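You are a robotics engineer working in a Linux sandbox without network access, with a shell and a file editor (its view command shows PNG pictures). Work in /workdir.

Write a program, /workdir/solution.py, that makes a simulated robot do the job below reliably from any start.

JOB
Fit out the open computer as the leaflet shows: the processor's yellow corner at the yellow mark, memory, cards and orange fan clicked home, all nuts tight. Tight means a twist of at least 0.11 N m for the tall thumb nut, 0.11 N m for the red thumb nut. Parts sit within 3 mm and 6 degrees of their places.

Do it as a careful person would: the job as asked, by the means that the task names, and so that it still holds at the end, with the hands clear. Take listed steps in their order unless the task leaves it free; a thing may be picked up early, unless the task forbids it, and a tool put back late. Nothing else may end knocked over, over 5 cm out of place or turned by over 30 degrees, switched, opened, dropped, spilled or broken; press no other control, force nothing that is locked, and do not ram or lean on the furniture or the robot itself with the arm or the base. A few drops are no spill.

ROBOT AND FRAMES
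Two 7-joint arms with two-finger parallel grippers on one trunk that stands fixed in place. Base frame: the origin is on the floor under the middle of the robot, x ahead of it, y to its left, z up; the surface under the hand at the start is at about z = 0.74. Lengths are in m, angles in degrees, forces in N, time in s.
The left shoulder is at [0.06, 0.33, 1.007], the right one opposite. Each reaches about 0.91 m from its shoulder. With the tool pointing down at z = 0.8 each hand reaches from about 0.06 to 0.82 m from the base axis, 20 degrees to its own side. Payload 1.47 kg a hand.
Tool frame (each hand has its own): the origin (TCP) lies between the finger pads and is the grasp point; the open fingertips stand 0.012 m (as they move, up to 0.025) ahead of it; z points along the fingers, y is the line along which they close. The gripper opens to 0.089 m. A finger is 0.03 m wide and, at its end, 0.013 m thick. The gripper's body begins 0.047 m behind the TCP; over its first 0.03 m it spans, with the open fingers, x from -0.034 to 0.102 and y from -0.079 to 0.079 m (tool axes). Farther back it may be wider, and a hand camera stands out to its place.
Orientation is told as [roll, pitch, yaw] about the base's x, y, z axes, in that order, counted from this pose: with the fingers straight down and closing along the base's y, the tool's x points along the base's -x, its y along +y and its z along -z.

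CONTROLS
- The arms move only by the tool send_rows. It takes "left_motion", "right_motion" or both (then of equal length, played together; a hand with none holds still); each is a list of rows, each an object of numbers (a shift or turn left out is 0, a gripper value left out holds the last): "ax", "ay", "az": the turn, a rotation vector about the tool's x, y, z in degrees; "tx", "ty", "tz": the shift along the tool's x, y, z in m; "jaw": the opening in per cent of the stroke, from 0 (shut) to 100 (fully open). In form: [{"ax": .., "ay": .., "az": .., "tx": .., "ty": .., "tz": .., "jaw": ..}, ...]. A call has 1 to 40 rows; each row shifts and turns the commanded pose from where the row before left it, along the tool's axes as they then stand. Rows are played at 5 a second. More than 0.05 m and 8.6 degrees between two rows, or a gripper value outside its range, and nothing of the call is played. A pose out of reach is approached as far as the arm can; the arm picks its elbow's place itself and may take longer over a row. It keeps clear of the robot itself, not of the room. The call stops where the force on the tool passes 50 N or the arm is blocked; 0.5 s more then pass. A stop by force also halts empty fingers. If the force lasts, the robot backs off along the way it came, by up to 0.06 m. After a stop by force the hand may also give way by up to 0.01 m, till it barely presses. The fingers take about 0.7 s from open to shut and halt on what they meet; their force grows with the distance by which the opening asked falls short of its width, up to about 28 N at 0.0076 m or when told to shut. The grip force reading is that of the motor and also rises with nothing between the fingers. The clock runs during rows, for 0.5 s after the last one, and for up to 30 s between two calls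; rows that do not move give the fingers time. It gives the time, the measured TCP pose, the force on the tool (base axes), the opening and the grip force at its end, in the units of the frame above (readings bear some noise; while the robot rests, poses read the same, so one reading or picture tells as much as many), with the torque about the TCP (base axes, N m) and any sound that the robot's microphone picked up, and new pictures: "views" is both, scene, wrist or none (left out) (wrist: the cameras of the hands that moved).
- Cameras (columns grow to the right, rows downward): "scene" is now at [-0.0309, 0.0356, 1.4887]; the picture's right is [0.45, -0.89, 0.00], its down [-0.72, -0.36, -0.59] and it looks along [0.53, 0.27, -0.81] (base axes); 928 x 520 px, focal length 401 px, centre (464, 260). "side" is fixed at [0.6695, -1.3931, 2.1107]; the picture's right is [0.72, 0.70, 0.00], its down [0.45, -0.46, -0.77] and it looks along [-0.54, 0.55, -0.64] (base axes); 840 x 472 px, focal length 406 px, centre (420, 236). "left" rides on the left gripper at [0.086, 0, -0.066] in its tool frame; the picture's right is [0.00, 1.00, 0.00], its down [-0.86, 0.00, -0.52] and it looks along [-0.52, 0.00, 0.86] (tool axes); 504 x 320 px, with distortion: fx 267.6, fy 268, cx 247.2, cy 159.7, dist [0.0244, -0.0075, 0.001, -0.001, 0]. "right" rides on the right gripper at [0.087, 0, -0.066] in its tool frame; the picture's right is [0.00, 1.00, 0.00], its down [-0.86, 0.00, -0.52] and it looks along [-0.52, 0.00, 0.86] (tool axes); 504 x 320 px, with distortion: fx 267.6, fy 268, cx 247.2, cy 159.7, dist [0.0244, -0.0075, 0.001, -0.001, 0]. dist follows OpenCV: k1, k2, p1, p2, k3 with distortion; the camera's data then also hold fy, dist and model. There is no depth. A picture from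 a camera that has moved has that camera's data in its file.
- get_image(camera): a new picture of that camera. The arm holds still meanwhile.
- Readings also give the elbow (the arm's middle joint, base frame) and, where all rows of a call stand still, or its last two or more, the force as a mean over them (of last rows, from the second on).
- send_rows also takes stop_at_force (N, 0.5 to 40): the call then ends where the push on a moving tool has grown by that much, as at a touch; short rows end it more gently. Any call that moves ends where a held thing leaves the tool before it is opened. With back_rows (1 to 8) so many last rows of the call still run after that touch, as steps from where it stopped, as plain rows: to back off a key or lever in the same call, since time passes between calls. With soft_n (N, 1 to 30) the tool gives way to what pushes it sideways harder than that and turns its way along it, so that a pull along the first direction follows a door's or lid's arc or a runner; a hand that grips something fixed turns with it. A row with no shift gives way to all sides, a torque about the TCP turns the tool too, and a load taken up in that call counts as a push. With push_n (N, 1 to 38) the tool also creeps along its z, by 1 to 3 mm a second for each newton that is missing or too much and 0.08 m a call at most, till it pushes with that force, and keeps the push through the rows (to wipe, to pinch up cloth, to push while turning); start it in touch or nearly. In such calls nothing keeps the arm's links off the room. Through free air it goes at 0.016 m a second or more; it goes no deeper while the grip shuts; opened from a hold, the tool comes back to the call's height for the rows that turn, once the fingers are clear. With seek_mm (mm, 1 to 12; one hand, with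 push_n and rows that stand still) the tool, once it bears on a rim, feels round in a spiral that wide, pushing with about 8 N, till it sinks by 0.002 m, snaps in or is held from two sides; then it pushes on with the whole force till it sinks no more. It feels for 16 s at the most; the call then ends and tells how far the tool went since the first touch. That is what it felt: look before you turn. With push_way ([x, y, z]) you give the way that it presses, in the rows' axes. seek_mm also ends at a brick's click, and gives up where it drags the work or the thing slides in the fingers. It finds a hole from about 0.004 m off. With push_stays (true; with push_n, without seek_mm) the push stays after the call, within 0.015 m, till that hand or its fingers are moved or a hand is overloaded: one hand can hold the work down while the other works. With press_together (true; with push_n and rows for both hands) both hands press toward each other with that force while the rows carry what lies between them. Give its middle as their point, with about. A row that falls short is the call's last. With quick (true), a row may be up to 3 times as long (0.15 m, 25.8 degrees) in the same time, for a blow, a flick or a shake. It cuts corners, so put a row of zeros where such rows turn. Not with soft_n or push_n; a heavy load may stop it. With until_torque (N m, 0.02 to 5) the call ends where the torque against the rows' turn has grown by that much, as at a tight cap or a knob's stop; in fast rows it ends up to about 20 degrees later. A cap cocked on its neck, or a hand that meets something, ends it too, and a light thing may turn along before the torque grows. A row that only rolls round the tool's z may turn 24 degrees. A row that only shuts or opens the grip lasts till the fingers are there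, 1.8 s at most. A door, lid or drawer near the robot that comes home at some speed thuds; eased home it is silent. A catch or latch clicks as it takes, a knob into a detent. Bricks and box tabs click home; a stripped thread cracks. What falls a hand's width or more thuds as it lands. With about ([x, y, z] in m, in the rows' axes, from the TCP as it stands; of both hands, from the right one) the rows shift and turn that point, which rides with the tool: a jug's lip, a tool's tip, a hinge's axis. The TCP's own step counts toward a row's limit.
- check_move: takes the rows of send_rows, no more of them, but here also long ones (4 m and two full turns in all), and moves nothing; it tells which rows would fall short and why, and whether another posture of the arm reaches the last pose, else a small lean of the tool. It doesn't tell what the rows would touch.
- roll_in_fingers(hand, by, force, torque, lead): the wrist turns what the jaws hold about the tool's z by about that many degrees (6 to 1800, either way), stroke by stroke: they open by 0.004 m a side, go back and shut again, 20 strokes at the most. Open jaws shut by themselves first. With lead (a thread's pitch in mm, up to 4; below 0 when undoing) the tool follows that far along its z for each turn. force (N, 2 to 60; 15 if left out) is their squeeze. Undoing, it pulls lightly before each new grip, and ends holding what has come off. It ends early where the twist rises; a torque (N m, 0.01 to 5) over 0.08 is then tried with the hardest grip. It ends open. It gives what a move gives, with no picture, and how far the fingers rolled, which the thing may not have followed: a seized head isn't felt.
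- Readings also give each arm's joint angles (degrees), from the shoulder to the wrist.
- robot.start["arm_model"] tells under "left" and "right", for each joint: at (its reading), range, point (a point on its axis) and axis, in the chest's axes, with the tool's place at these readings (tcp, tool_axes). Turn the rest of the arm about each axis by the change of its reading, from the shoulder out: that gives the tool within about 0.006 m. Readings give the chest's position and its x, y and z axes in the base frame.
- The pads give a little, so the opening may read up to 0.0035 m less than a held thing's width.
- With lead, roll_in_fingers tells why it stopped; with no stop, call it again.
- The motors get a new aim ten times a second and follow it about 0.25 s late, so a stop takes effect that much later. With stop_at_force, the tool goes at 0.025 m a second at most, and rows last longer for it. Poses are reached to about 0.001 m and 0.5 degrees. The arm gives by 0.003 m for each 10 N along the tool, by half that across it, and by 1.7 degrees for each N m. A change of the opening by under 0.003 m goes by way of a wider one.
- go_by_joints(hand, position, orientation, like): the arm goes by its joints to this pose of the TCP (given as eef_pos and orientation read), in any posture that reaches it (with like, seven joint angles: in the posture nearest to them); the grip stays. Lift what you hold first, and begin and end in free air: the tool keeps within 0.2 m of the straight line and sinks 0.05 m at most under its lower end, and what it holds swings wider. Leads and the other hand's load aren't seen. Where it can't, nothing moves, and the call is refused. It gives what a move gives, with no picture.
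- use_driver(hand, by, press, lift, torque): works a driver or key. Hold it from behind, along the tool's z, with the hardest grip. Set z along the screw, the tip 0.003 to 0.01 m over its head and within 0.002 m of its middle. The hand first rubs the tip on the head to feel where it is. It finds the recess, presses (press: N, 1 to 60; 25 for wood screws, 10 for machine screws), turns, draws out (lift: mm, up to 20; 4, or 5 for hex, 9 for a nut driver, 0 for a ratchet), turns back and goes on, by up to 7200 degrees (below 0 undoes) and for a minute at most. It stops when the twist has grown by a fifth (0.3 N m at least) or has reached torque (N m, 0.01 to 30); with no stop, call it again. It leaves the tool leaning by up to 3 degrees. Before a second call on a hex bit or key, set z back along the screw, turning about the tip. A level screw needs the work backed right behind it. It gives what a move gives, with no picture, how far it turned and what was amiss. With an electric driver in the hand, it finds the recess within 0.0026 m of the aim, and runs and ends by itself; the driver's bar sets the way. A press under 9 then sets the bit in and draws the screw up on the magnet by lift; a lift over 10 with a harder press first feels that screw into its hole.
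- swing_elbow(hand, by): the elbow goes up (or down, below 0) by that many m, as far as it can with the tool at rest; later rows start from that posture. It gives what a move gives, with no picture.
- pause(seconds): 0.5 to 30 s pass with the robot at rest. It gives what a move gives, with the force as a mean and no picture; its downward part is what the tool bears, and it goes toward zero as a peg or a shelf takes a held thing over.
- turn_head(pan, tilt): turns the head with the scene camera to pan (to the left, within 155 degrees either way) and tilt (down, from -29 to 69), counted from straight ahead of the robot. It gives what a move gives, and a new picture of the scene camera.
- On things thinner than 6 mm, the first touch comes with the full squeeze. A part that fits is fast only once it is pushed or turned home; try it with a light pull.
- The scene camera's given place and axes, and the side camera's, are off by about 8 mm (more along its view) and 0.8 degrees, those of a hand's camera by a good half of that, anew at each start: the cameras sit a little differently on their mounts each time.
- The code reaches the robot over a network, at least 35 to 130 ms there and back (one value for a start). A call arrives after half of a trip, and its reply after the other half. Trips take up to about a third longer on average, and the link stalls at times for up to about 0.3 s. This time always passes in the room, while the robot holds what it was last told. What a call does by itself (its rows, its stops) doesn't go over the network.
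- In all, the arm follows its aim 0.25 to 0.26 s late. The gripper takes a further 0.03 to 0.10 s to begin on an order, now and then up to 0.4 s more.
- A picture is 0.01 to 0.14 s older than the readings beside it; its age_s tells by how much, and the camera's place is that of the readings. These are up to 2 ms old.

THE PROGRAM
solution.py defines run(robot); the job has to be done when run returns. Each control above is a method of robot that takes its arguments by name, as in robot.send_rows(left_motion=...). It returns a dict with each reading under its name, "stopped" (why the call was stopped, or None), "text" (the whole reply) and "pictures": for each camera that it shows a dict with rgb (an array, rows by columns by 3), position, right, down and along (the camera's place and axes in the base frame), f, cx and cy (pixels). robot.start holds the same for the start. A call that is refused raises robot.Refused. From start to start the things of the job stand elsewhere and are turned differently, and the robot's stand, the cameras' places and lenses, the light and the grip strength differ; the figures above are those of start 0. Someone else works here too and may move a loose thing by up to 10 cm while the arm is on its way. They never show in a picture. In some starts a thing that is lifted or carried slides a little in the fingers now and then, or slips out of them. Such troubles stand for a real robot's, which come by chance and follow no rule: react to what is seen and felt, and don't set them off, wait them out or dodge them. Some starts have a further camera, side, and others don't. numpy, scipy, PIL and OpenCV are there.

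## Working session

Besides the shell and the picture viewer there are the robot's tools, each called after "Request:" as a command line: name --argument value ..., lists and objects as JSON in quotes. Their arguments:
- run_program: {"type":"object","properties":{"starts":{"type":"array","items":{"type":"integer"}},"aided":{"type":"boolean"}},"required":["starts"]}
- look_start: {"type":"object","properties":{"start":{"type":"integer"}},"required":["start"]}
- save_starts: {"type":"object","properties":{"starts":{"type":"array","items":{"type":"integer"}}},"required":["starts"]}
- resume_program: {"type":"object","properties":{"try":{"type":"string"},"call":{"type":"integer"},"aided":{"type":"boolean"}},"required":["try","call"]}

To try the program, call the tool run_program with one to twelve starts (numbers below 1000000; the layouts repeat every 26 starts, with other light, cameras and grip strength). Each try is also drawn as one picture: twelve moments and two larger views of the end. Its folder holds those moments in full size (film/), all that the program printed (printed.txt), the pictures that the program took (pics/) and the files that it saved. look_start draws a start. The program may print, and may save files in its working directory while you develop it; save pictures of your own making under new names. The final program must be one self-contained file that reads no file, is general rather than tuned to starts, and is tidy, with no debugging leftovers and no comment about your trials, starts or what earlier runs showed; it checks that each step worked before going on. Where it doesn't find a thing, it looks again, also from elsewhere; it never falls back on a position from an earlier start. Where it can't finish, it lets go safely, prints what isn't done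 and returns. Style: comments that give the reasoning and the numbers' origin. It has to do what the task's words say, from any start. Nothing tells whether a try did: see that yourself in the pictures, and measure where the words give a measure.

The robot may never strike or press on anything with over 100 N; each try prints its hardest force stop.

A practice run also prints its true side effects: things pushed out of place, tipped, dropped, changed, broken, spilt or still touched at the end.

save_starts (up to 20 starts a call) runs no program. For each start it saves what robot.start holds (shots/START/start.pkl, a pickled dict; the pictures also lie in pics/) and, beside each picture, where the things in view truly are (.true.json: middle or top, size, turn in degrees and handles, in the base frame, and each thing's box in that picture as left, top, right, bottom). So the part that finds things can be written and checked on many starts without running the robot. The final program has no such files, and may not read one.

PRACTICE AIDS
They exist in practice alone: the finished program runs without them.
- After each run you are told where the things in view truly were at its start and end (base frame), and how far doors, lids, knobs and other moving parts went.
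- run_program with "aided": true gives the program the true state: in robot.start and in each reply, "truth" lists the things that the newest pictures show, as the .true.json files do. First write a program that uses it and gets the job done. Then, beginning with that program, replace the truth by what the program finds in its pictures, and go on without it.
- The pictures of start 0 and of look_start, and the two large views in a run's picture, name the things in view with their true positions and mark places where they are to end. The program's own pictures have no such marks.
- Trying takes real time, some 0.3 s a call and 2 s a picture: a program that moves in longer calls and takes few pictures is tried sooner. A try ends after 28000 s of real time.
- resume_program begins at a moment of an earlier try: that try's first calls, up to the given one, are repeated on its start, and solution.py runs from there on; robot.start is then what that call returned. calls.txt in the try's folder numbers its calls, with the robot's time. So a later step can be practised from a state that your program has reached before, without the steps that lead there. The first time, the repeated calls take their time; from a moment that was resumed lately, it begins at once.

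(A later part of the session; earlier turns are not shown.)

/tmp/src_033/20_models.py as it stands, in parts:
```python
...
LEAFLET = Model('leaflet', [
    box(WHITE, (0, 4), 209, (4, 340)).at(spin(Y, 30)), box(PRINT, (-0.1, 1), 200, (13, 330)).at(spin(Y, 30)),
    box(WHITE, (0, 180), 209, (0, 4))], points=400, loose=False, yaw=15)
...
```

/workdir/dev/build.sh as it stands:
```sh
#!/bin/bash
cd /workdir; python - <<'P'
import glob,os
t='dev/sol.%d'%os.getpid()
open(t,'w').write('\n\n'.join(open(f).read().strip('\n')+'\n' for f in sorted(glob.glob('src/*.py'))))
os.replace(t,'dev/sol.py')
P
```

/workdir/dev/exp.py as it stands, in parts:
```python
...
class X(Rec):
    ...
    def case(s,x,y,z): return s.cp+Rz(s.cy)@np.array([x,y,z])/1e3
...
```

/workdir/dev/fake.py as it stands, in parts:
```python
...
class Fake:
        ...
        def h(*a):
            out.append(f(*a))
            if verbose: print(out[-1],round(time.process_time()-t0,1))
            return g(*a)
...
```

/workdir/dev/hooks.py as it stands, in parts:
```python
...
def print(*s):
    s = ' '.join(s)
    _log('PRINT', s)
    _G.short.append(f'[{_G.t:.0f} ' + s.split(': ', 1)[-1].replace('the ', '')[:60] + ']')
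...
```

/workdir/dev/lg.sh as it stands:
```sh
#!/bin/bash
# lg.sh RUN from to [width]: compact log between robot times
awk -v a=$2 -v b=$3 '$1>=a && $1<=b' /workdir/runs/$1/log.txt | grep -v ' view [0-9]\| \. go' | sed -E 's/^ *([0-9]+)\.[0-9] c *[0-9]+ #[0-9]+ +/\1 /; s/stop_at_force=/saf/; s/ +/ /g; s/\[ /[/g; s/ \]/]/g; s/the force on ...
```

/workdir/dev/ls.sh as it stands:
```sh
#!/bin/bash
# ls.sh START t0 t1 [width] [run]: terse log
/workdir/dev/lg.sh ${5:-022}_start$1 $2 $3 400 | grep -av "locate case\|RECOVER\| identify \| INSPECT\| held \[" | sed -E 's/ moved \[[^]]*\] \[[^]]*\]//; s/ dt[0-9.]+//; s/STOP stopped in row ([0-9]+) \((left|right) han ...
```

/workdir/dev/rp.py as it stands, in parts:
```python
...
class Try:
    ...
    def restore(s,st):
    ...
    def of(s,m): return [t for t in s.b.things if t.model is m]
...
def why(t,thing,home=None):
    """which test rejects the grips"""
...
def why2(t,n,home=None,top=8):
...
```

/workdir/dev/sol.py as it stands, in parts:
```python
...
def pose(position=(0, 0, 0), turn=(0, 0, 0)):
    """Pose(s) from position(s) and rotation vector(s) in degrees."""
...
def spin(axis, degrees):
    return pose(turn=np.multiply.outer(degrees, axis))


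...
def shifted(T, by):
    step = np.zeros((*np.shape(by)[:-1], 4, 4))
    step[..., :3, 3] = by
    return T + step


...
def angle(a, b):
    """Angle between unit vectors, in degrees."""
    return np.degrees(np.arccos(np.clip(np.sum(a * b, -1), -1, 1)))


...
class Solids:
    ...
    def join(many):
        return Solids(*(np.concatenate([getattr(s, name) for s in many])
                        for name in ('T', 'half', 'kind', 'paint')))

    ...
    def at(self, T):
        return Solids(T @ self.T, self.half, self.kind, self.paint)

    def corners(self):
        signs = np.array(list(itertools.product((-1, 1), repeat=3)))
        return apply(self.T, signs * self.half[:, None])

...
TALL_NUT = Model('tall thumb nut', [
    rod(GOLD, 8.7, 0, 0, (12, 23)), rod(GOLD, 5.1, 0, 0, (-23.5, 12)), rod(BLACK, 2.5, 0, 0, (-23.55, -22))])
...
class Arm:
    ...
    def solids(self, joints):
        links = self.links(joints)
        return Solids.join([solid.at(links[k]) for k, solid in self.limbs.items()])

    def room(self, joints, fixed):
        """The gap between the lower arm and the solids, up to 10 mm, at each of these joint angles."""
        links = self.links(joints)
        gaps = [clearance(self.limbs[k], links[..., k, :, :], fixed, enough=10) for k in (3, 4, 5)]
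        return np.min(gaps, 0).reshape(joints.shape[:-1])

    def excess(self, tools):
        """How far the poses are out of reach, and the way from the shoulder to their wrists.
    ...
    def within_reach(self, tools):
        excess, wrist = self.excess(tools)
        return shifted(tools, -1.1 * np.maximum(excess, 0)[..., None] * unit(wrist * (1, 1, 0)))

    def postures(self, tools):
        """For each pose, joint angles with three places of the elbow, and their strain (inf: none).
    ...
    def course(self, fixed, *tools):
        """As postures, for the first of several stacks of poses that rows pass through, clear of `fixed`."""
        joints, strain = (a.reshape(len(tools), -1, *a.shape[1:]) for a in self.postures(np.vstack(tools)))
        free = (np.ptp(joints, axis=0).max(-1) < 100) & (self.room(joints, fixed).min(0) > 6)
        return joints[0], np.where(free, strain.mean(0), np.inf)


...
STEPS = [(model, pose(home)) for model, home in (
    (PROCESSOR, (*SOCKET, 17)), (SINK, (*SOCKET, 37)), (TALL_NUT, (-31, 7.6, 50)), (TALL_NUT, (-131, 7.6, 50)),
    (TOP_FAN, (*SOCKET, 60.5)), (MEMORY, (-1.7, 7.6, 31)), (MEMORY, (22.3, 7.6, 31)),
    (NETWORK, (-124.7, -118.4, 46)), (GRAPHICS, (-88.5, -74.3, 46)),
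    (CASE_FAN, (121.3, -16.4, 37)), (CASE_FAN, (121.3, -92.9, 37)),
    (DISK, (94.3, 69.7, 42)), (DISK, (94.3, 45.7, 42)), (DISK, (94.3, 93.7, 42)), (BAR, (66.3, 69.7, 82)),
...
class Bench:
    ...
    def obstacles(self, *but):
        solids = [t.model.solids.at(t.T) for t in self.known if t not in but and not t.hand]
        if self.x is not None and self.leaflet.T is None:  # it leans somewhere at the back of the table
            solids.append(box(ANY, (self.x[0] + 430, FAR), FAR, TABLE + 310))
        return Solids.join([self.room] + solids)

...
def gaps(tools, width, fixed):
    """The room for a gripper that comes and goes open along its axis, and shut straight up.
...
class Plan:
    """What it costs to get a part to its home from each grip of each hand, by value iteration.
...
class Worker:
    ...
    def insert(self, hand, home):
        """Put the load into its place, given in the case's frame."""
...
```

```bash
cd /workdir; dev/ls.sh 475 640 680 170 034 | grep -av "view\|search" | head -40; cat dev/rp.py | head -90
```

```text
654 measure tall thumb nut [103, 104, 105] met 55 56 64 63 55 56 81 81 62 of 90 err [-3 2 1] yaw 141/-168 tilt 10/0 BAD
654 inspected tall thumb nut True err [-3 2 1] yaw 141/-168 tilt 10/0 BAD
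654 DRAG
654 PRINT tall thumb nut: the fingers cannot get at the tall thumb nut
658 measure tall thumb nut [106, 107, 108] met 51 52 52 50 57 55 76 76 56 of 90 err [-2 -2 1] yaw -133/-168 tilt 10/0 BAD
658 inspected tall thumb nut True err [-2 -2 1] yaw -133/-168 tilt 10/0 BAD
658 DRAG
658 PRINT tall thumb nut: the fingers cannot get at the tall thumb nut
662 measure tall thumb nut [109, 110, 111] met 56 47 55 48 56 55 77 77 58 of 84 err [-4 2 1] yaw 144/-168 tilt 12/0 BAD
662 inspected tall thumb nut True err [-4 2 1] yaw 144/-168 tilt 12/0 BAD
662 DRAG
662 PRINT tall thumb nut: the fingers cannot get at the tall thumb nut
667 measure tall thumb nut [112, 113, 114] met 88 77 73 72 87 68 79 83 74 of 48 err [0 1 0] yaw 138/-168 tilt 0/0
667 inspected tall thumb nut True err [0 1 0] yaw 138/-168 tilt 0/0
667 DRAG
667 PRINT tall thumb nut: the fingers cannot get at the tall thumb nut
671 measure tall thumb nut [115, 116, 117] met 65 61 71 66 65 61 78 78 77 of 39 err [-1 0 0] yaw -41/-168 tilt 0/0
671 inspected tall thumb nut True err [-1 0 0] yaw -41/-168 tilt 0/0
671 DRAG
671 PRINT tall thumb nut: the fingers cannot get at the tall thumb nut
675 measure tall thumb nut [118, 119, 120] met 63 57 91 63 68 66 83 83 63 of 90 err [-3 3 1] yaw 128/-168 tilt 8/0 BAD
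675 inspected tall thumb nut True err [-3 3 1] yaw 128/-168 tilt 8/0 BAD
675 DRAG
675 PRINT tall thumb nut: the fingers cannot get at the tall thumb nut
675 PRINT FAIL the tall thumb nut could not be put in
"""offline replay of recorded tries"""
import sys; sys.path.insert(0,'/workdir/dev')
from fake import *
import glob
def events(run):
    d=f'/workdir/runs/{run}'; out=[]
    for name in sorted(glob.glob(d+'/rec*.pkl'),key=lambda n:(len(n),n)):
        f=open(name,'rb')
        while True:
            try: out.append(pickle.load(f))
            except (EOFError,pickle.UnpicklingError): break
    return out
class Try:
    def __init__(s,run):
        s.ev=events(run); s.raw={e[1]:e[2] for e in s.ev if e[0]=='view'}
        s.r=Fake(); s.w=Worker(s.r); s.b=s.w.bench; s.eyes=s.w.eyes; s.H=s.r.hands={h.name:h for h in s.b.hands}; s.cache={}
    def find(s,kind): return [e for e in s.ev if e[0]==kind]
    def restore(s,st):
        b=s.b; b.things=[]
        for n,T,h,seat,sure,last in st['things']:
            m=MODELS[n] if n!='table' else Model('table',[box(CLOTH,st['x'],st['y'],(TABLE-25,TABLE))],1,loose=False)
            t=Thing(m,T); t.seat,t.sure,t.last=seat,sure,last; t.hand=h and s.H[h]; b.things.append(t)
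        b.case,b.rack,b.leaflet=(next(t for t in b.things if t.model is m) for m in (CASE,RACK,LEAFLET))
        b.x=None; b.things.pop(0); b.set_table(np.array([st['x'],st['y']]))
        b.left.readings.update(st['readings'])
        for n,h in s.H.items():
            h.mount[:]=st['mounts'][n]; h.gain[:]=st['gains'][n]; h.aim,h.grip,h.nominal=st['hands'][n]; h.mount[:]=MOUNT@inverse(h.nominal)@h.mount; h.load=next((t for t in b.things if t.hand is h),None)
            s.r.cmd[n]=h.aim; s.r.q[n]=h.joints; s.r.w[n]=h.width
        s.cache={}
        for t,ids in zip(b.things,st.get('tviews',[])): t.views=s.views(ids)
        return s
    def view(s,i):
        if i not in s.cache:
            d=s.raw[i]; v=View.__new__(View); v.hand=s.H[d['hand']]; v.tools={s.H[k]:T.copy() for k,T in d['tools'].items()}; v.grippers=Solids(*d['grippers']); v.tools[v.hand]=v.tools[v.hand]@v.hand.nominal@inverse(MOUNT)
            v.mount,v.gain,v.focal,v.centre=v.hand.mount,v.hand.gain,d['focal'],d['centre']; v.rgb=cv2.imdecode(d['png'],1); v.size=np.array(v.rgb.shape[1::-1]); v.truth=d['truth']; v.shift=np.zeros(3); v.id=i; s.cache[i]=v
        return s.cache[i]
    def views(s,ids): return [s.view(i) for i in ids]
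    def of(s,m): return [t for t in s.b.things if t.model is m]
    def show(s,ids,thing=None,pad=20,scale=3,cols=3,edges=True,out='/workdir/tmp/a.png'):
        sheet(s.crops(ids,thing,pad,scale,edges),cols,out,1,ids)
    def crops(s,ids,thing=None,pad=20,scale=3,edges=True):
        return [overlay(v,s.b.known,scale=scale,crop=thing and crop_of(v,thing,pad),edges=edges) for v in s.views(ids)]
def why(t,thing,home=None):
    """which test rejects the grips"""
    b=t.b; plan=Plan(b,thing.model,dict(STEPS)[thing.model] if home is None else home); g=plan.grips
    tools=thing.T@g['T']; tilt=angle(tools[:,:3,2],-Z)
    print(thing.model.name,'at',thing.T[:3,3],'grips',len(g),'finite onward',np.isfinite(plan.onward).sum(1),'finite inserts',np.isfinite(plan.inserts).sum(1),'min',plan.inserts.min(1))
    ok=np.flatnonzero(tilt<65); ex=np.array([np.maximum(h.arm.excess(tools)[0],h.arm.excess(shifted(tools,35*Z))[0]) for h in b.hands])
    others=[('room%d'%i,b.room[i:i+1]) for i in range(len(b.room))]+[(o.model.name,o.model.solids.at(o.T)) for o in b.known if o is not thing and not o.hand]
    rows=[]
    for k in ok:
        gs=[(gaps(tools[k:k+1],g['width'][k],s)[0],n) for n,s in others]; rows.append((tilt[k],ex[:,k],min(gs),plan.onward[:,k],g['width'][k]))
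    for r in sorted(rows,key=lambda r:r[0]+max(r[1].min(),0)+10*max(-r[2][0],0))[:8]: print('  tilt %.0f'%r[0],'excess',r[1].round(),'gap %.1f'%r[2][0],r[2][1],'onward',r[3].round(1),'w',r[4])
    return plan
def why2(t,n,home=None,top=8):
    b=t.b; p=Plan(b,n.model,HOMES[n.model] if home is None else home); p.allow_handover()
    G=p.grips; tools=n.T@G['T']; tilt=angle(tools[:,:3,2],-Z)
    others=[('room%d'%i,b.room[i:i+1]) for i in range(len(b.room))]+[(o.model.name[:6],o.model.solids.at(o.T)) for o in b.known if o is not n and not o.hand and o is not b.case]
    others+=[('case%d'%i,CASE.solids.at(b.case.T)[i:i+1]) for i in range(len(CASE.solids))]*bool(norm(n.T[:3,3]-b.case.T[:3,3])<300)
    print(n.model.name,'pick',round(p.pick(n)[0],1),'at',n.T[:3,3].round(),'case',(inverse(b.case.T)@n.T)[:3,3].round(),'up',n.T[2,:3].round(2))
    ks=np.flatnonzero(tilt<65); al=np.array([gaps(tools[k:k+1],G['width'][k],b.obstacles(n))[0] for k in ks])
    for k in ks[np.argsort(-al)[:top]]:
        gs=sorted((round(float(gaps(tools[k:k+1],G['width'][k],s)[0]),1),nm) for nm,s in others)
        print('  tilt %.0f w %.0f'%(tilt[k],G['width'][k]),gs[:3],'onward',p.onward[:,k].round(),'excess',[round(float(h.arm.excess(tools[k])[0])) for h in b.hands])
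    return p
```

```bash
cd /workdir; dev/build.sh; cat > tmp/a1.py <<'E'
import sys; sys.path.insert(0,'dev')
from rp import *
t=Try('034_start475')
acts=[e for e in t.ev if e[0]=='act']
for i,e in enumerate(acts[:30]): print(i,e[1], e[-1]['readings'].get('time_s'))
e=[e for e in acts if 'drag' in e[1]][1]
t.restore(e[-1])
for n in t.of(TALL_NUT):
    print(n.T[:3,3].round(), n.seat is not None)
n=[n for n in t.of(TALL_NUT) if n.seat is None][0]
why2(t,n,STEPS[3][1]); why(t,n,STEPS[3][1])
print(t.b.x,t.b.y, t.b.case.T[:3,3])
for o in t.b.known: print(o.model.name,o.T[:3,3].round())
E
python3 tmp/a1.py; ls runs | grep -E "start(7|$(python3 -c "print('|'.join(str(7+26*i) for i in range(1,19)))"))$"
```

```text
0 proc:L45 167.2
1 drag 225.1
2 proc:L45 271.1
3 proc:L45 319.8
4 v45 344.2
5 proc:L0 381.1
6 i0 402.9
7 press 432.1
8 heat:L0 460.4
9 heat:L0 494.7
10 i0 516.0
11 tall:L0 545.3
12 i0 567.0
13 tall:L0 589.5
14 i0 608.0
15 drag 654.2
16 drag 658.5
17 drag 662.7
18 drag 667.0
19 drag 671.4
20 drag 675.8
21 memo:L0 682.1
22 i0 702.1
23 memo:R46 744.4
24 >L46 771.9
25 i0 795.0
26 memo:L15 839.0
27 memo:L15 868.7
28 i15 888.3
29 netw:L0 924.7
[521. 290. 795.] True
[893.  85. 764.] False
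tall thumb nut pick inf at [893.  85. 764.] case [203. 362.  24.] up [ 0.18 -0.    0.98]
  tilt 55 w 17 [(5.9, 'leafle'), (8.0, 'case f'), (8.0, 'case f')] onward [11. 12.] excess [19, 34]
  tilt 46 w 17 [(4.0, 'room3'), (8.0, 'case f'), (8.0, 'case f')] onward [10. 11.] excess [130, 71]
  tilt 41 w 17 [(2.7, 'leafle'), (8.0, 'case f'), (8.0, 'case f')] onward [10. 11.] excess [45, 53]
  tilt 41 w 17 [(2.7, 'leafle'), (8.0, 'case f'), (8.0, 'case f')] onward [10. 11.] excess [45, 53]
  tilt 55 w 17 [(2.2, 'leafle'), (8.0, 'case f'), (8.0, 'case f')] onward [11. 12.] excess [30, 46]
  tilt 55 w 17 [(2.2, 'leafle'), (5.8, 'room0'), (5.8, 'table')] onward [17. 18.] excess [30, 46]
  tilt 46 w 17 [(1.1, 'red th'), (8.0, 'case f'), (8.0, 'case f')] onward [10. 11.] excess [130, 71]
  tilt 41 w 17 [(-1.1, 'leafle'), (8.0, 'case f'), (8.0, 'case f')] onward [ 9. 10.] excess [57, 67]
tall thumb nut at [892.65  84.72 764.02] grips 432 finite onward [408 408] finite inserts [12  0] min [ 0. inf]
  tilt 55 excess [19. 34.] gap 5.9 leaflet onward [11. 12.] w 17.4
  tilt 55 excess [30. 46.] gap 2.2 leaflet onward [11.1 12.1] w 17.4
  tilt 55 excess [30. 46.] gap 2.2 leaflet onward [16.6 17.6] w 17.4
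  tilt 41 excess [45. 53.] gap 2.7 leaflet onward [ 9.6 10.6] w 17.4
  tilt 41 excess [45. 53.] gap 2.7 leaflet onward [ 9.6 10.6] w 17.4
  tilt 41 excess [57. 67.] gap -1.1 leaflet onward [ 9.4 10.4] w 17.4
  tilt 46 excess [130.  71.] gap 4.0 room3 onward [ 9.6 10.6] w 17.4
  tilt 46 excess [130.  71.] gap 1.1 red thumb nut onward [ 9.6 10.6] w 17.4
[346. 938.] [-162.  758.] [516.17 259.35 740.01]
table [0. 0. 0.]
case [516. 259. 740.]
leaflet [734. 346. 740.]
rack [564. 544. 740.]
peg board [715. -20. 740.]
power supply [ 493. -152.  781.]
graphics card [555. 551. 784.]
disk drive [646. 547. 788.]
disk drive [688. 548. 788.]
disk drive [604. 546. 788.]
heat sink [518. 340. 777.]
case fan [412.  17. 770.]
case fan [401. -58. 770.]
orange fan [ 592. -106.  749.]
network card [513. 555. 783.]
memory stick [477. 540. 768.]
memory stick [435. 540. 768.]
clamp bar [389. 594. 745.]
processor [518. 340. 757.]
tall thumb nut [521. 290. 795.]
tall thumb nut [893.  85. 764.]
red thumb nut [824.  74. 750.]
red thumb nut [769. -23. 750.]
027_start371
028_start371
029_start371
030_start371
031_start371
034_start475
```

```bash
cd /workdir; cat > tmp/a1.py <<'E'
import sys; sys.path.insert(0,'dev')
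from rp import *
for run in ('034_start475','031_start371'):
    t=Try(run)
    seen=set()
    for i,d in sorted(t.raw.items()):
        for o in d['truth'] or []:
            if 'tall' in str(o.get('name')):
                key=(o['name'],tuple(np.round(o.get('middle',o.get('top')),2)))
                if key not in seen: seen.add(key); print(run,i,key)
    for e in t.ev:
        if e[0]=='act' and e[1].startswith('tall'):
            t.restore(e[-1]); print(e[1],[n.T[:3,3].round() for n in t.of(TALL_NUT) if n.T is not None], t.b.x,t.b.y,t.b.leaflet.T[:3,3].round(), t.b.left.arm.shoulder)
E
python3 tmp/a1.py; cat runs/031_start371/short.txt | head -c 700; cat src/50_arms*
```

```text
# ----------------------------------------------------------------------- arms
DOWN = np.diag([-1.0, 1, -1, 1])  # the tool at roll, pitch and yaw 0
STROKE = 89.0
MOUNT = pose((86.4, 0, -65.7), -31.14 * Y) @ spin(Z, 90)  # where the robot takes a hand's camera to be


class Mishap(Exception):
    """A step went otherwise than planned; the work loop looks again and plans anew."""


class Refusal(Mishap):
    """The robot would not take an order, and nothing moved."""


def tool_pose(position, angles):
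    return pose(position, Rotation.from_euler('xyz', angles, degrees=True).as_rotvec(degrees=True)) @ DOWN


def camera_pose(picture):
    along = unit(np.array(picture['along']))
    return frame(along, unit(np.cross(along, picture['right'])), 1000 * np.array(picture['position']))


def gripper(width):
    return Solids.join([fingers(min(width, STROKE)), PALM, CAMERA])


def limb(start, end, radius):
    way = unit(end - start)
    across = unit(np.cross(way, np.eye(3)[np.abs(way).argmin()]))
    return rod(ANY, radius, 0, 0, (-radius, norm(end - start) + radius)).at(frame(way, across, start))


class Arm:
    """The kinematics of one arm, from the robot's own model of it."""

    def __init__(self, start, name):
        model = start['arm_model'][name]
        chest = frame(*np.array(start['chest axes'])[[2, 1]], 1000 * np.array(start['chest position']))
        self.at, self.limits = np.array(model['at']), np.array(model['range']).T
        self.points = apply(chest, 1000 * np.array(model['point']))
        self.axes = unit(np.array(model['axis']) @ chest[:3, :3].T)
        self.first = chest @ frame(*np.array(model['tool_axes'])[[2, 1]], 1000 * np.array(model['tcp']))
        self.shoulder, elbow, wrist = self.points[[1, 3, 5]]
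        self.roll_sign = np.sign(self.axes[6] @ self.first[:3, 2])
        forearm = self.axes[4] * np.sign(self.axes[4] @ (wrist - elbow))
        bulge = wrist + 52 * self.axes[5] * np.sign(self.axes[5] @ np.cross(Z, wrist - self.shoulder) * self.shoulder[1])
        # Upper arm, forearm, its bulge on the outer side and wrist, each by the last joint that moves it.
        self.limbs = {2: limb(self.shoulder, elbow, 60), 3: limb(wrist - 340 * forearm, wrist, 48),
                      4: limb(bulge - 90 * forearm, bulge, 42),
                      5: limb(wrist, self.first[:3, 3] - 247 * self.first[:3, 2], 45)}

    def links(self, joints):
        """How each of the seven links is displaced at these joint angles."""
        steps = pose(self.points) @ pose(turn=(joints - self.at)[..., None] * self.axes) @ pose(-self.points)
        return np.stack(list(itertools.accumulate(np.moveaxis(steps, -3, 0), np.matmul)), -3)

    def tool(self, joints):
        return self.links(joints)[..., 6, :, :] @ self.first

    def solids(self, joints):
        links = self.links(joints)
        return Solids.join([solid.at(links[k]) for k, solid in self.limbs.items()])

    def room(self, joints, fixed):
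        """The gap between the lower arm and the solids, up to 10 mm, at each of these joint angles."""
        links = self.links(joints)
        gaps = [clearance(self.limbs[k], links[..., k, :, :], fixed, enough=10) for k in (3, 4, 5)]
        return np.min(gaps, 0).reshape(joints.shape[:-1])

    def excess(self, tools):
        """How far the poses are out of reach, and the way from the shoulder to their wrists.

        The wrist lies 247 mm behind the TCP and 76 mm off the tool's axis.  The straight arm
        is 649 mm long; 643 leaves the elbow bent by some 15 degrees.
        """
        wrist = tools[..., :3, 3] - 247 * tools[..., :3, 2] - self.shoulder
        along = np.sum(wrist * tools[..., :3, 2], -1)
        return np.hypot(along, norm(np.cross(wrist, tools[..., :3, 2])) - 76) - 643, wrist

    def within_reach(self, tools):
        excess, wrist = self.excess(tools)
        return shifted(tools, -1.1 * np.maximum(excess, 0)[..., None] * unit(wrist * (1, 1, 0)))

    def postures(self, tools):
        """For each pose, joint angles with three places of the elbow, and their strain (inf: none).

        Five joints set the TCP and the tool's axis (damped least squares); the last one rolls it.
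        """
        excess, wrist = self.excess(tools)
        joints = np.tile([[-0.8 * swivel, 17, swivel, 92, 0, 69, 0] for swivel in (0, 25, -25)], (len(tools), 1, 1))
        joints[..., 0] += np.degrees(np.arctan2(wrist[:, 1:2], wrist[:, :1])) * np.sign(self.axes[0, 2])
        goal, free = tools[:, None], np.array([1, 1, 0, 1, 1, 1, 0])[:, None]
        for _ in range(18):
            links = self.links(joints)
            now = links[..., 6:, :, :] @ self.first
            axes = np.einsum('...kij,kj->...ki', links[..., :3, :3], self.axes)
            points = np.einsum('...kij,kj->...ki', links[..., :3, :3], self.points) + links[..., :3, 3]
            J = free * np.concatenate([np.cross(axes, now[..., :3, 3] - points), np.cross(axes, 250 * now[..., :3, 2])], -1)
            miss = goal - now[..., 0, :, :]
            miss = np.concatenate([miss[..., :3, 3], 250 * miss[..., :3, 2]], -1)
            step = np.degrees(np.linalg.solve(J @ np.swapaxes(J, -1, -2) + 100 * np.eye(7), J @ miss[..., None])[..., 0])
            joints += step / np.maximum(np.abs(step).max(-1, keepdims=True) / 30, 1)
        roll = inverse(self.tool(joints)) @ goal
        joints[..., 6] = self.roll_sign * np.degrees(np.arctan2(roll[..., 1, 0], roll[..., 0, 0]))
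        # Rows need some room in every joint, and a wrist that is neither straight nor folded up.
        valid = ((norm(miss) < 3) & (excess[:, None] < 1)
                 & (np.abs(joints - self.limits.mean(0)) < np.ptp(self.limits, axis=0) / 2 - 12).all(-1))
        strain = (np.abs(joints[..., 2]) / 100 + np.interp(joints[..., 5], (-20, 5, 30, 115, 140), (9, 2, 0, 0, 9))
                  + np.interp(np.abs(joints[..., 4]), (70, 140), (0, 2)) + np.interp(excess, (-33, -8, 0), (0, 0.7, 1.5))[:, None])
        return joints, np.where(valid & (strain < 9), strain, np.inf)

    def course(self, fixed, *tools):
        """As postures, for the first of several stacks of poses that rows pass through, clear of `fixed`."""
        joints, strain = (a.reshape(len(tools), -1, *a.shape[1:]) for a in self.postures(np.vstack(tools)))
        free = (np.ptp(joints, axis=0).max(-1) < 100) & (self.room(joints, fixed).min(0) > 6)
        return joints[0], np.where(free, strain.mean(0), np.inf)


class Hand:
    """One arm with its gripper and camera.  `readings` is shared by both hands."""

    def __init__(self, robot, name, readings):
        self.robot, self.name, self.readings = robot, name, readings
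        self.arm = Arm(robot.start, name)
        self.aim = self.tool  # the commanded pose, from which rows count
        self.meant = self.aim  # the pose last asked for, which may be out of reach
        self.mount, self.gain = MOUNT.copy(), np.ones(3)
        self.load = self.grip = None
        self.pops = 0  # how often a part that had clicked home was heard to come out again

    @property
    def tool(self):
        return tool_pose(1000 * np.array(self.readings[self.name + '_eef_pos']), self.readings[self.name + '_orientation'])

    @property
    def joints(self):
        return np.array(self.readings[self.name + '_joint angles'])

    @property
    def width(self):
        return float(np.clip(1000 * self.readings[self.name + '_width'], 0, STROKE))

    def body(self):
        """The gripper and its load, in the tool's frame."""
        return Solids.join([gripper(self.width)] + ([self.load.model.solids.at(self.load.T)] if self.load else []))

    def heard(self, words):
        return words in self.readings['text']

    def hold(self, thing, grip, T):
        self.load, self.grip = thing, grip
        thing.hand, thing.T, thing.seat, thing.fast, thing.views = self, T, None, False, []

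    def let_go(self):
        thing, self.load = self.load, None
        thing.hand, thing.T, thing.sure = None, self.tool @ thing.T, False
        return thing

    def call(self, control, aim=None, **arguments):
        """Give an order that moves this hand, by plan to `aim`; returns whether it was stopped."""
        try:
            self.readings.update(getattr(self.robot, control)(**arguments))
        except self.robot.Refused as reason:
            raise Refusal(f'the robot refused: {reason}') from reason
        self.pops += self.heard('pop')
        stopped = bool(self.readings['stopped']) or self.heard('leant on')
        self.aim = self.tool if stopped or aim is None else aim
        if self.load and (self.heard('left the tool') or self.width < self.grip['width'] * 0.4):
            thing = self.let_go()
            thing.lose()
            raise Mishap(f'the {thing.model.name} slipped out of the fingers')
        return stopped

    def send(self, rows, aim=None, **more):
        return self.call('send_rows', aim, **{self.name + '_motion': rows}, **more)

    def go(self, goal, joints, halvings=3):
        """Go by the joints.  With a load the robot refuses some long swings that it takes in halves."""
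        angles = Rotation.from_matrix((goal @ DOWN)[:3, :3]).as_euler('xyz', degrees=True)
        try:
            stopped = self.call('go_by_joints', goal, hand=self.name, position=(goal[:3, 3] / 1000).tolist(),
                                orientation=angles.tolist(), like=joints.tolist())
        except Refusal:
            if not halvings or np.abs(joints - self.joints).max() < 20:
                raise
            middle = (self.joints + joints) / 2
            self.go(self.arm.tool(middle), middle, halvings - 1)
            return self.go(goal, joints, halvings - 1)
        if stopped:
            raise Mishap('the arm was stopped on its way')

    def follow(self, path, **more):
        """Play rows through these poses; where the tool may give way, its aim is where it ends."""
        steps = inverse(np.vstack([self.aim[None], path[:-1]])) @ path
        rows = [dict(zip(('tx', 'ty', 'tz', 'ax', 'ay', 'az'), row))
                for row in np.hstack([steps[:, :3, 3] / 1000, turn_of(steps)]).tolist()]
        return self.send(rows, None if 'push_n' in more else path[-1], **more)

    def slide(self, goal, touch=None, step=10):
        """Go straight to the goal in rows of `step` mm; returns whether a push of `touch` N stopped it.

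        Where the line is out of reach, even at its start, the tool keeps as near to it as it can.
        """
        start = self.meant if np.allclose(self.arm.within_reach(self.meant), self.aim, atol=0.01) else self.aim
        way, self.meant = difference(goal, start), goal
        count = min(int(max(norm(way[:3]) / step, norm(way[3:]) / 6)) + 1, 40)
        path = self.arm.within_reach(nudged(start, np.outer(np.arange(1, count + 1) / count, way)))
        return self.follow(path, **({'stop_at_force': touch} if touch else {}))

    def jaw(self, width):
        self.send([{'jaw': float(min(100 * width / STROKE, 100))}], self.aim)

    def pushing(self, force, way=-Z):
        """The arguments for a call that keeps up this force in this direction (base axes)."""
        return dict(push_n=force, push_way=(way @ self.aim[:3, :3]).tolist())

    def ease_off(self):
        """Give way after a push, which leaves the commanded pose 0.6 mm deeper than the tool for each N."""
        self.send([{}] * 6, soft_n=1, **self.pushing(3))

    def picture(self):
        return self.robot.get_image(camera=self.name)['pictures'][self.name]Traceback (most recent call last):
  File "/workdir/tmp/a1.py", line 9, in <module>
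    key=(o['name'],tuple(np.round(o.get('middle',o.get('top')),2)))
                         ~~~~~~~~^^^^^^^^^^^^^^^^^^^^^^^^^^^^^^^^
    return _wrapfunc(a, 'round', decimals=decimals, out=out)
    return _wrapit(obj, method, *args, **kwds)
    result = getattr(arr, method)(*args, **kwds)
TypeError: unsupported operand type(s) for *: 'NoneType' and 'float'
cat: runs/031_start371/short.txt: No such file or directory
```

```bash
cd /workdir; cat > tmp/a1.py <<'E'
import sys; sys.path.insert(0,'dev')
from rp import *
for run in ('034_start475','031_start371'):
    t=Try(run)
    seen=set()
    for i,d in sorted(t.raw.items()):
        for o in d['truth'] or []:
            if 'tall' in str(o.get('name')):
                p=[v for k,v in o.items() if k.startswith(('middle','top','pos'))]
                key=(o['name'],str(np.round(p[0],2)) if p else str(o))
                if key not in seen: seen.add(key); print(run,i,key)
    for e in t.ev:
        if e[0]=='act' and str(e[1]).startswith('tall'):
            t.restore(e[-1]); print(e[1],[n.T[:3,3].round() for n in t.of(TALL_NUT) if n.T is not None], t.b.x,t.b.y,t.b.leaflet.T[:3,3].round(), t.b.left.arm.shoulder)
E
python3 tmp/a1.py 2>&1 | cut -c1-250 | head -40; grep -a "PICK\|TAKE\|DRAG" runs/031_start371/log.txt | head -20 | cut -c1-200
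```

```text
034_start475 0 ('tall thumb nut', "{'name': 'tall thumb nut', 'centre': [0.701, 0.154, 0.763], 'size': [0.018, 0.018, 0.047], 'yaw': -23.0, 'tilt': 0, 'foot_top_z': [0.74, 0.787]}")
034_start475 0 ('tall thumb nut', "{'name': 'tall thumb nut', 'centre': [0.896, 0.082, 0.763], 'size': [0.018, 0.018, 0.047], 'yaw': -168.0, 'tilt': 0, 'foot_top_z': [0.74, 0.787]}")
034_start475 90 ('tall thumb nut', "{'name': 'tall thumb nut', 'centre': [0.645, 0.216, 0.77], 'size': [0.018, 0.018, 0.047], 'yaw': -8.0, 'tilt': 0, 'foot_top_z': [0.747, 0.794]}")
034_start475 99 ('tall thumb nut', "{'name': 'tall thumb nut', 'centre': [0.523, 0.29, 0.889], 'size': [0.018, 0.018, 0.047], 'yaw': -145.0, 'tilt': 0, 'foot_top_z': [0.865, 0.913]}")
034_start475 100 ('tall thumb nut', "{'name': 'tall thumb nut', 'centre': [0.522, 0.29, 0.818], 'size': [0.018, 0.018, 0.047], 'yaw': -145.0, 'tilt': 0, 'foot_top_z': [0.794, 0.841]}")
034_start475 101 ('tall thumb nut', "{'name': 'tall thumb nut', 'centre': [0.522, 0.29, 0.794], 'size': [0.018, 0.018, 0.047], 'yaw': -24.0, 'tilt': 0, 'foot_top_z': [0.771, 0.818]}")
tall:L0 [array([700., 154., 764.]), array([896.,  82., 764.])] [346. 938.] [-162.  758.] [734. 346. 740.] [  60.87  330.02 1006.6 ]
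tall:L0 [array([644., 215., 769.]), array([896.,  82., 764.])] [346. 938.] [-162.  758.] [734. 346. 740.] [  60.87  330.02 1006.6 ]
031_start371 0 ('tall thumb nut', "{'name': 'tall thumb nut', 'centre': [0.701, 0.154, 0.763], 'size': [0.018, 0.018, 0.047], 'yaw': -23.0, 'tilt': 0, 'foot_top_z': [0.74, 0.787]}")
031_start371 0 ('tall thumb nut', "{'name': 'tall thumb nut', 'centre': [0.896, 0.082, 0.763], 'size': [0.018, 0.018, 0.047], 'yaw': -168.0, 'tilt': 0, 'foot_top_z': [0.74, 0.787]}")
 382.2 c 166 #69     DRAG
```

```bash
cd /workdir; for r in 027 028 029 030 031; do echo == $r; grep -a -i "tall\|DRAG" runs/${r}_start371/log.txt | grep -av "measure\|search\|view\|identify" | cut -c1-170 | head -14; done; grep -al "" /dev/null; ls runs | grep start | sed 's/.*start//' | awk '{print $1%26}' | sort -n | uniq -c | tr '\n' ' '
```

```text
== 027
== 028
== 029
== 030
 372.4 c 132 #69     DRAG
 444.3 c 141 #100    DRAG
 515.0 c 150 #131    DRAG
 582.2 c 160 #162    DRAG
 645.4 c 165 #192    DRAG
 711.4 c 172 #223    DRAG
 778.0 c 178 #254    DRAG
 845.8 c 186 #285    DRAG
 912.5 c 194 #316    DRAG
 982.0 c 203 #347    DRAG
1050.9 c 212 #378    DRAG
1123.4 c 222 #409    DRAG
== 031
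 382.2 c 166 #69     DRAG
      3 0       2 1       4 2       3 3       2 4       3 5       4 6       6 7       4 8       1 9       2 10       3 11       2 12       2 13       4 14       2 15       2 16       4 17       2 18       4 19       4 20       4 21       7 22       3 23       4 24       4 25 
```

```bash
cd /workdir; cat dev/ls.sh; dev/ls.sh 371 370 900 170 031 | grep -av "view\|search" | head -50; cat > tmp/a2.py <<'E'
import sys; sys.path.insert(0,'dev')
from rp import *
t=Try('031_start371')
for e in t.ev:
    if e[0]=='act': print(e[1], e[-1]['readings'].get('time_s'), end='; ')
E
python3 tmp/a2.py | cut -c1-1500
```

```text
#!/bin/bash
# ls.sh START t0 t1 [width] [run]: terse log
/workdir/dev/lg.sh ${5:-022}_start$1 $2 $3 400 | grep -av "locate case\|RECOVER\| identify \| INSPECT\| held \[" | sed -E 's/ moved \[[^]]*\] \[[^]]*\]//; s/ dt[0-9.]+//; s/STOP stopped in row ([0-9]+) \((left|right) hand\):?/row\1/; s/the (left|right) tool went since the first touch/went/; s/^([0-9]+) \. se /\1 /; s/ \[0\. 0\. 0\.\]//; s/([0-9])\.[0-9]?([] ])/\1\2/g; s/-0([] ])/0\1/g' | cut -c1-${4:-150}
382 measure processor [30, 31, 32] met 84 84 79 80 84 84 96 96 97 of 189 err [0 0 0] yaw 139/139 tilt 0/0
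382 inspected processor True err [0 0 0] yaw 139/139 tilt 0/0
382 DRAG
385 r 1 [0] -> [779 -91 923] [0 29 150] F [0 0 0] w0 
391 r 12 [-78 0 78] saf4 -> [841 -125 778] [0 45 165] F [0 0 0] w0 
394 r 14 [-14 0 14] saf4 -> [841 -125 772] [0 45 164] F [-1 0 1] w0 row10 touch
398 r 20 [-40 -15 -41] push_n=6 -> [792 -95 771] [0 45 164] F [1 0 5] w0 
406 r 18 [0 0 -172] saf16 -> [670 -63 887] [0 44 164] F [0 0 0] w0 
421 measure processor [33, 34, 35] met 88 89 81 85 88 89 95 95 96 of 168 err [0 0 0] yaw 139/139 tilt 0/0
421 inspected processor True err [0 0 0] yaw 139/139 tilt 0/0
421 PROC:R30
421 grip [0 1 0 0 0 0 0 0 27] 38.0
425 r 1 [54] -> [299 -351 1149] [0 0 90] F [0 -1 0] w54 
431 locate processor [36] met 95 97 97 96 of 321 err [0 0 0] yaw 140/139 tilt 0/0
436 r 10 [0 0 95] saf4 -> [774 -81 808] [0 29 139] F [0 -1 0] w54 
436 locate processor [36, 37] met 90 96 96 96 of 403 err [0 0 0] yaw 140/139 tilt 0/0
441 r 21 [0 0 50] saf4 -> [795 -98 765] [0 29 139] F [0 0 0] w54 row21 touch
444 r 7 [0] push_n=3 -> [793 -98 769] [0 30 139] F [2 0 2] w37 
449 r 13 [62 0 -107] saf16 -> [791 -98 889] [0 30 139] F [0 0 -1] w37 
449 V30
460 r 11 [-52 0 90] saf4 -> [646 66 789] [0 30 -89] F [0 0 0] w37 
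464 r 17 [-12 0 21] saf4 -> [646 66 768] [0 30 -89] F [0 0 0] w37 row17 touch
465 r 1 [53] -> [645 66 768] [0 30 -89] F [0 0 0] w52 
467 r 9 [0 0 -45] saf8 -> [645 43 808] [0 30 -89] F [0 0 0] w52 
472 r 10 [0 0 -97] saf16 -> [646 -6 891] [0 30 -89] F [0 0 0] w52 
484 measure processor [38, 39, 40] met 81 82 76 76 81 82 84 84 90 of 249 err [0 0 0] yaw -90/-90 tilt 0/0
484 inspected processor True err [0 0 0] yaw -90/-90 tilt 0/0
484 PROC:L0
484 grip [0 -1 0 0 0 -1 0 0 23] 38.0
486 l 1 [54] -> [668 128 919] [20 9 151] F [0 0 0] w54 
488 locate processor [41] met 87 88 88 87 of 304 err [0 0 0] yaw -90/-90 tilt 0/0
492 l 8 [0 0 75] saf4 -> [645 64 810] [0 0 89] F [0 0 0] w54 
492 locate processor [41, 42] met 73 86 85 85 of 366 err [0 0 0] yaw -90/-90 tilt 0/0
498 l 21 [0 0 52] saf4 -> [644 63 761] [0 0 89] F [0 0 0] w54 row21 touch
500 l 7 [0] push_n=3 -> [645 62 766] [0 0 89] F [0 0 3] w32 
506 l 13 [0 0 -124] saf16 -> [643 64 888] [0 0 89] F [0 0 -1] w32 
506 I0
512 l 9 [1 0 85] saf4 -> [516 336 803] [0 0 94] F [0 0 0] w32 
513 l 1 [0 0 8] saf4 -> [517 337 796] [0 0 94] F [0 0 0] w32 
517 l 16 [0 0 17] saf4 -> [517 338 785] [0 0 94] F [-1 0 0] w32 row15 touch
519 l 8 soft_n=2 push_n=3 -> [518 338 784] [0 0 94] F [0 0 2] w32 
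520 l 1 [48] -> [517 337 782] [0 0 94] F [0 0 0] w48 
523 l 10 [0 0 -45] saf8 -> [518 336 826] [0 0 94] F [0 0 0] w48 
526 l 6 [0 0 -57] saf16 -> [517 337 885] [0 0 94] F [0 0 0] w48 
526 locate_seated processor [45, 46] met 59 70 of 97 err [0 -1 1] yaw -85/-86 tilt 0/0
534 locate_seated processor [47, 48, 49] met 64 72 of 174 err [0 0 0] yaw -86/-86 tilt 0/0
534 is_home False [0 0 0] 0.32564476415085203
534 PRESS
537 l 1 [0] -> [546 357 890] [0 -15 -150] F [0 0 0] w0 
544 l 10 [0 0 96] saf4 -> [518 339 793] [0 0 164] F [0 1 0] w0 
drag 382.2; proc:R30 421.6; v30 449.6; proc:L0 484.5; i0 506.1; press 534.8; heat:L0 566.3; i0 587.8; 
```

```bash
cd /workdir; cat > tmp/a1.py <<'E'
import sys; sys.path.insert(0,'dev')
from rp import *
t=Try('034_start475')
acts=[e for e in t.ev if e[0]=='act']
t.restore(acts[18][-1])
n=[n for n in t.of(TALL_NUT) if n.seat is None][0]
print(n.T.round(2))
b=t.b; p=Plan(b,TALL_NUT,STEPS[3][1])
G=np.tile(p.grips,(6,1)); G['T']=spin(Z,5*np.arange(6)[:,None])@G['T']; on=np.tile(p.onward[0],6); G=G.ravel()
tools=n.T@G['T']; tilt=angle(tools[:,:3,2],-Z); h=b.left
ex=np.maximum(h.arm.excess(tools)[0],h.arm.excess(shifted(tools,35*Z))[0])
others=[('room%d'%i,b.room[i:i+1]) for i in range(len(b.room))]+[(o.model.name[:6],o.model.solids.at(o.T)) for o in b.known if o is not n and not o.hand]
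fixed=b.obstacles(n)
for k in np.argsort(ex)[:400]:
    if ex[k]>6: break
    gs=sorted((round(float(gaps(tools[k:k+1],G['width'][k],s)[0]),1),nm) for nm,s in others)
    if gs[0][0]<-12: continue
    T=tools[k:k+1]; ends=[h.arm.within_reach(e) for e in (shifted(T,120*Z),T@pose(-150*Z))]
    j,s=h.arm.postures(T)
    print('tilt %.0f ex %.0f'%(tilt[k],ex[k]),tools[k,:3,3].round(),tools[k,:3,2].round(2),'camup',tools[k,2,0].round(1),gs[:2],on[k].round(),h.arm.course(fixed,T,*ends)[1].round(1), s.round(1), h.arm.room(j,fixed).round())
print(b.leaflet.T.round(2), LEAFLET.corners.min(0),LEAFLET.corners.max(0))
E
python3 tmp/a1.py 2>&1 | cut -c1-250 | head -60; grep -n "LEAFLET" -A4 src/20_models.py | head -30
```

```text
[[ -0.74  -0.67  -0.   895.12]
 [  0.67  -0.74  -0.    83.03]
 [ -0.    -0.     1.   763.55]
 [  0.     0.     0.     1.  ]]
tilt 75 ex -13 [874.  78. 782.] [ 0.94  0.22 -0.26] camup 1.0 [(-11.4, 'leafle'), (-6.7, 'case')] 25.0 [[inf inf inf]] [[1.7 2.5 1.5]] [[-17. -14.  -3.]]
tilt 75 ex -5 [874.  76. 782.] [ 0.92  0.3  -0.26] camup 1.0 [(-2.8, 'leafle'), (8.0, 'case')] inf [[inf inf inf]] [[1.9 2.8 1.5]] [[-10.  -5.  -4.]]
tilt 60 ex -2 [873.  76. 784.] [ 0.82  0.27 -0.5 ] camup 0.9 [(-5.1, 'leafle'), (8.0, 'case')] 11.0 [[0.8 1.6 1. ]] [[1.4 2.3 1.7]] [[10. 10. 10.]]
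tilt 60 ex 5 [887.  80. 798.] [ 0.82  0.27 -0.5 ] camup 0.9 [(-9.6, 'leafle'), (8.0, 'case')] 11.0 [[inf inf inf]] [[inf inf inf]] [[10. 10.  9.]]
tilt 60 ex 5 [887.  80. 798.] [ 0.82  0.27 -0.5 ] camup -0.9 [(-9.6, 'leafle'), (-3.0, 'room0')] 17.0 [[inf inf inf]] [[inf inf inf]] [[10. 10.  9.]]
[[  1.     0.01   0.   734.01]
 [ -0.01   1.     0.   346.02]
 [ -0.    -0.     1.   740.  ]
 [  0.     0.     0.     1.  ]] [   0. -209.    0.] [180.   209.   294.45]
165:LEAFLET = Model('leaflet', [
166-    box(WHITE, (0, 4), 209, (4, 340)).at(spin(Y, 30)), box(PRINT, (-0.1, 1), 200, (13, 330)).at(spin(Y, 30)),
167-    box(WHITE, (0, 180), 209, (0, 4))], points=400, loose=False, yaw=15)
168-# Where parts normally stand in the rack; a search begins there as well as everywhere else.
169-RACK_SLOTS = {MEMORY: pose([(-126.8, 0, 28), (-84.8, 0, 28)]), NETWORK: pose([(-48.8, 13, 44)], -90 * Z),
```

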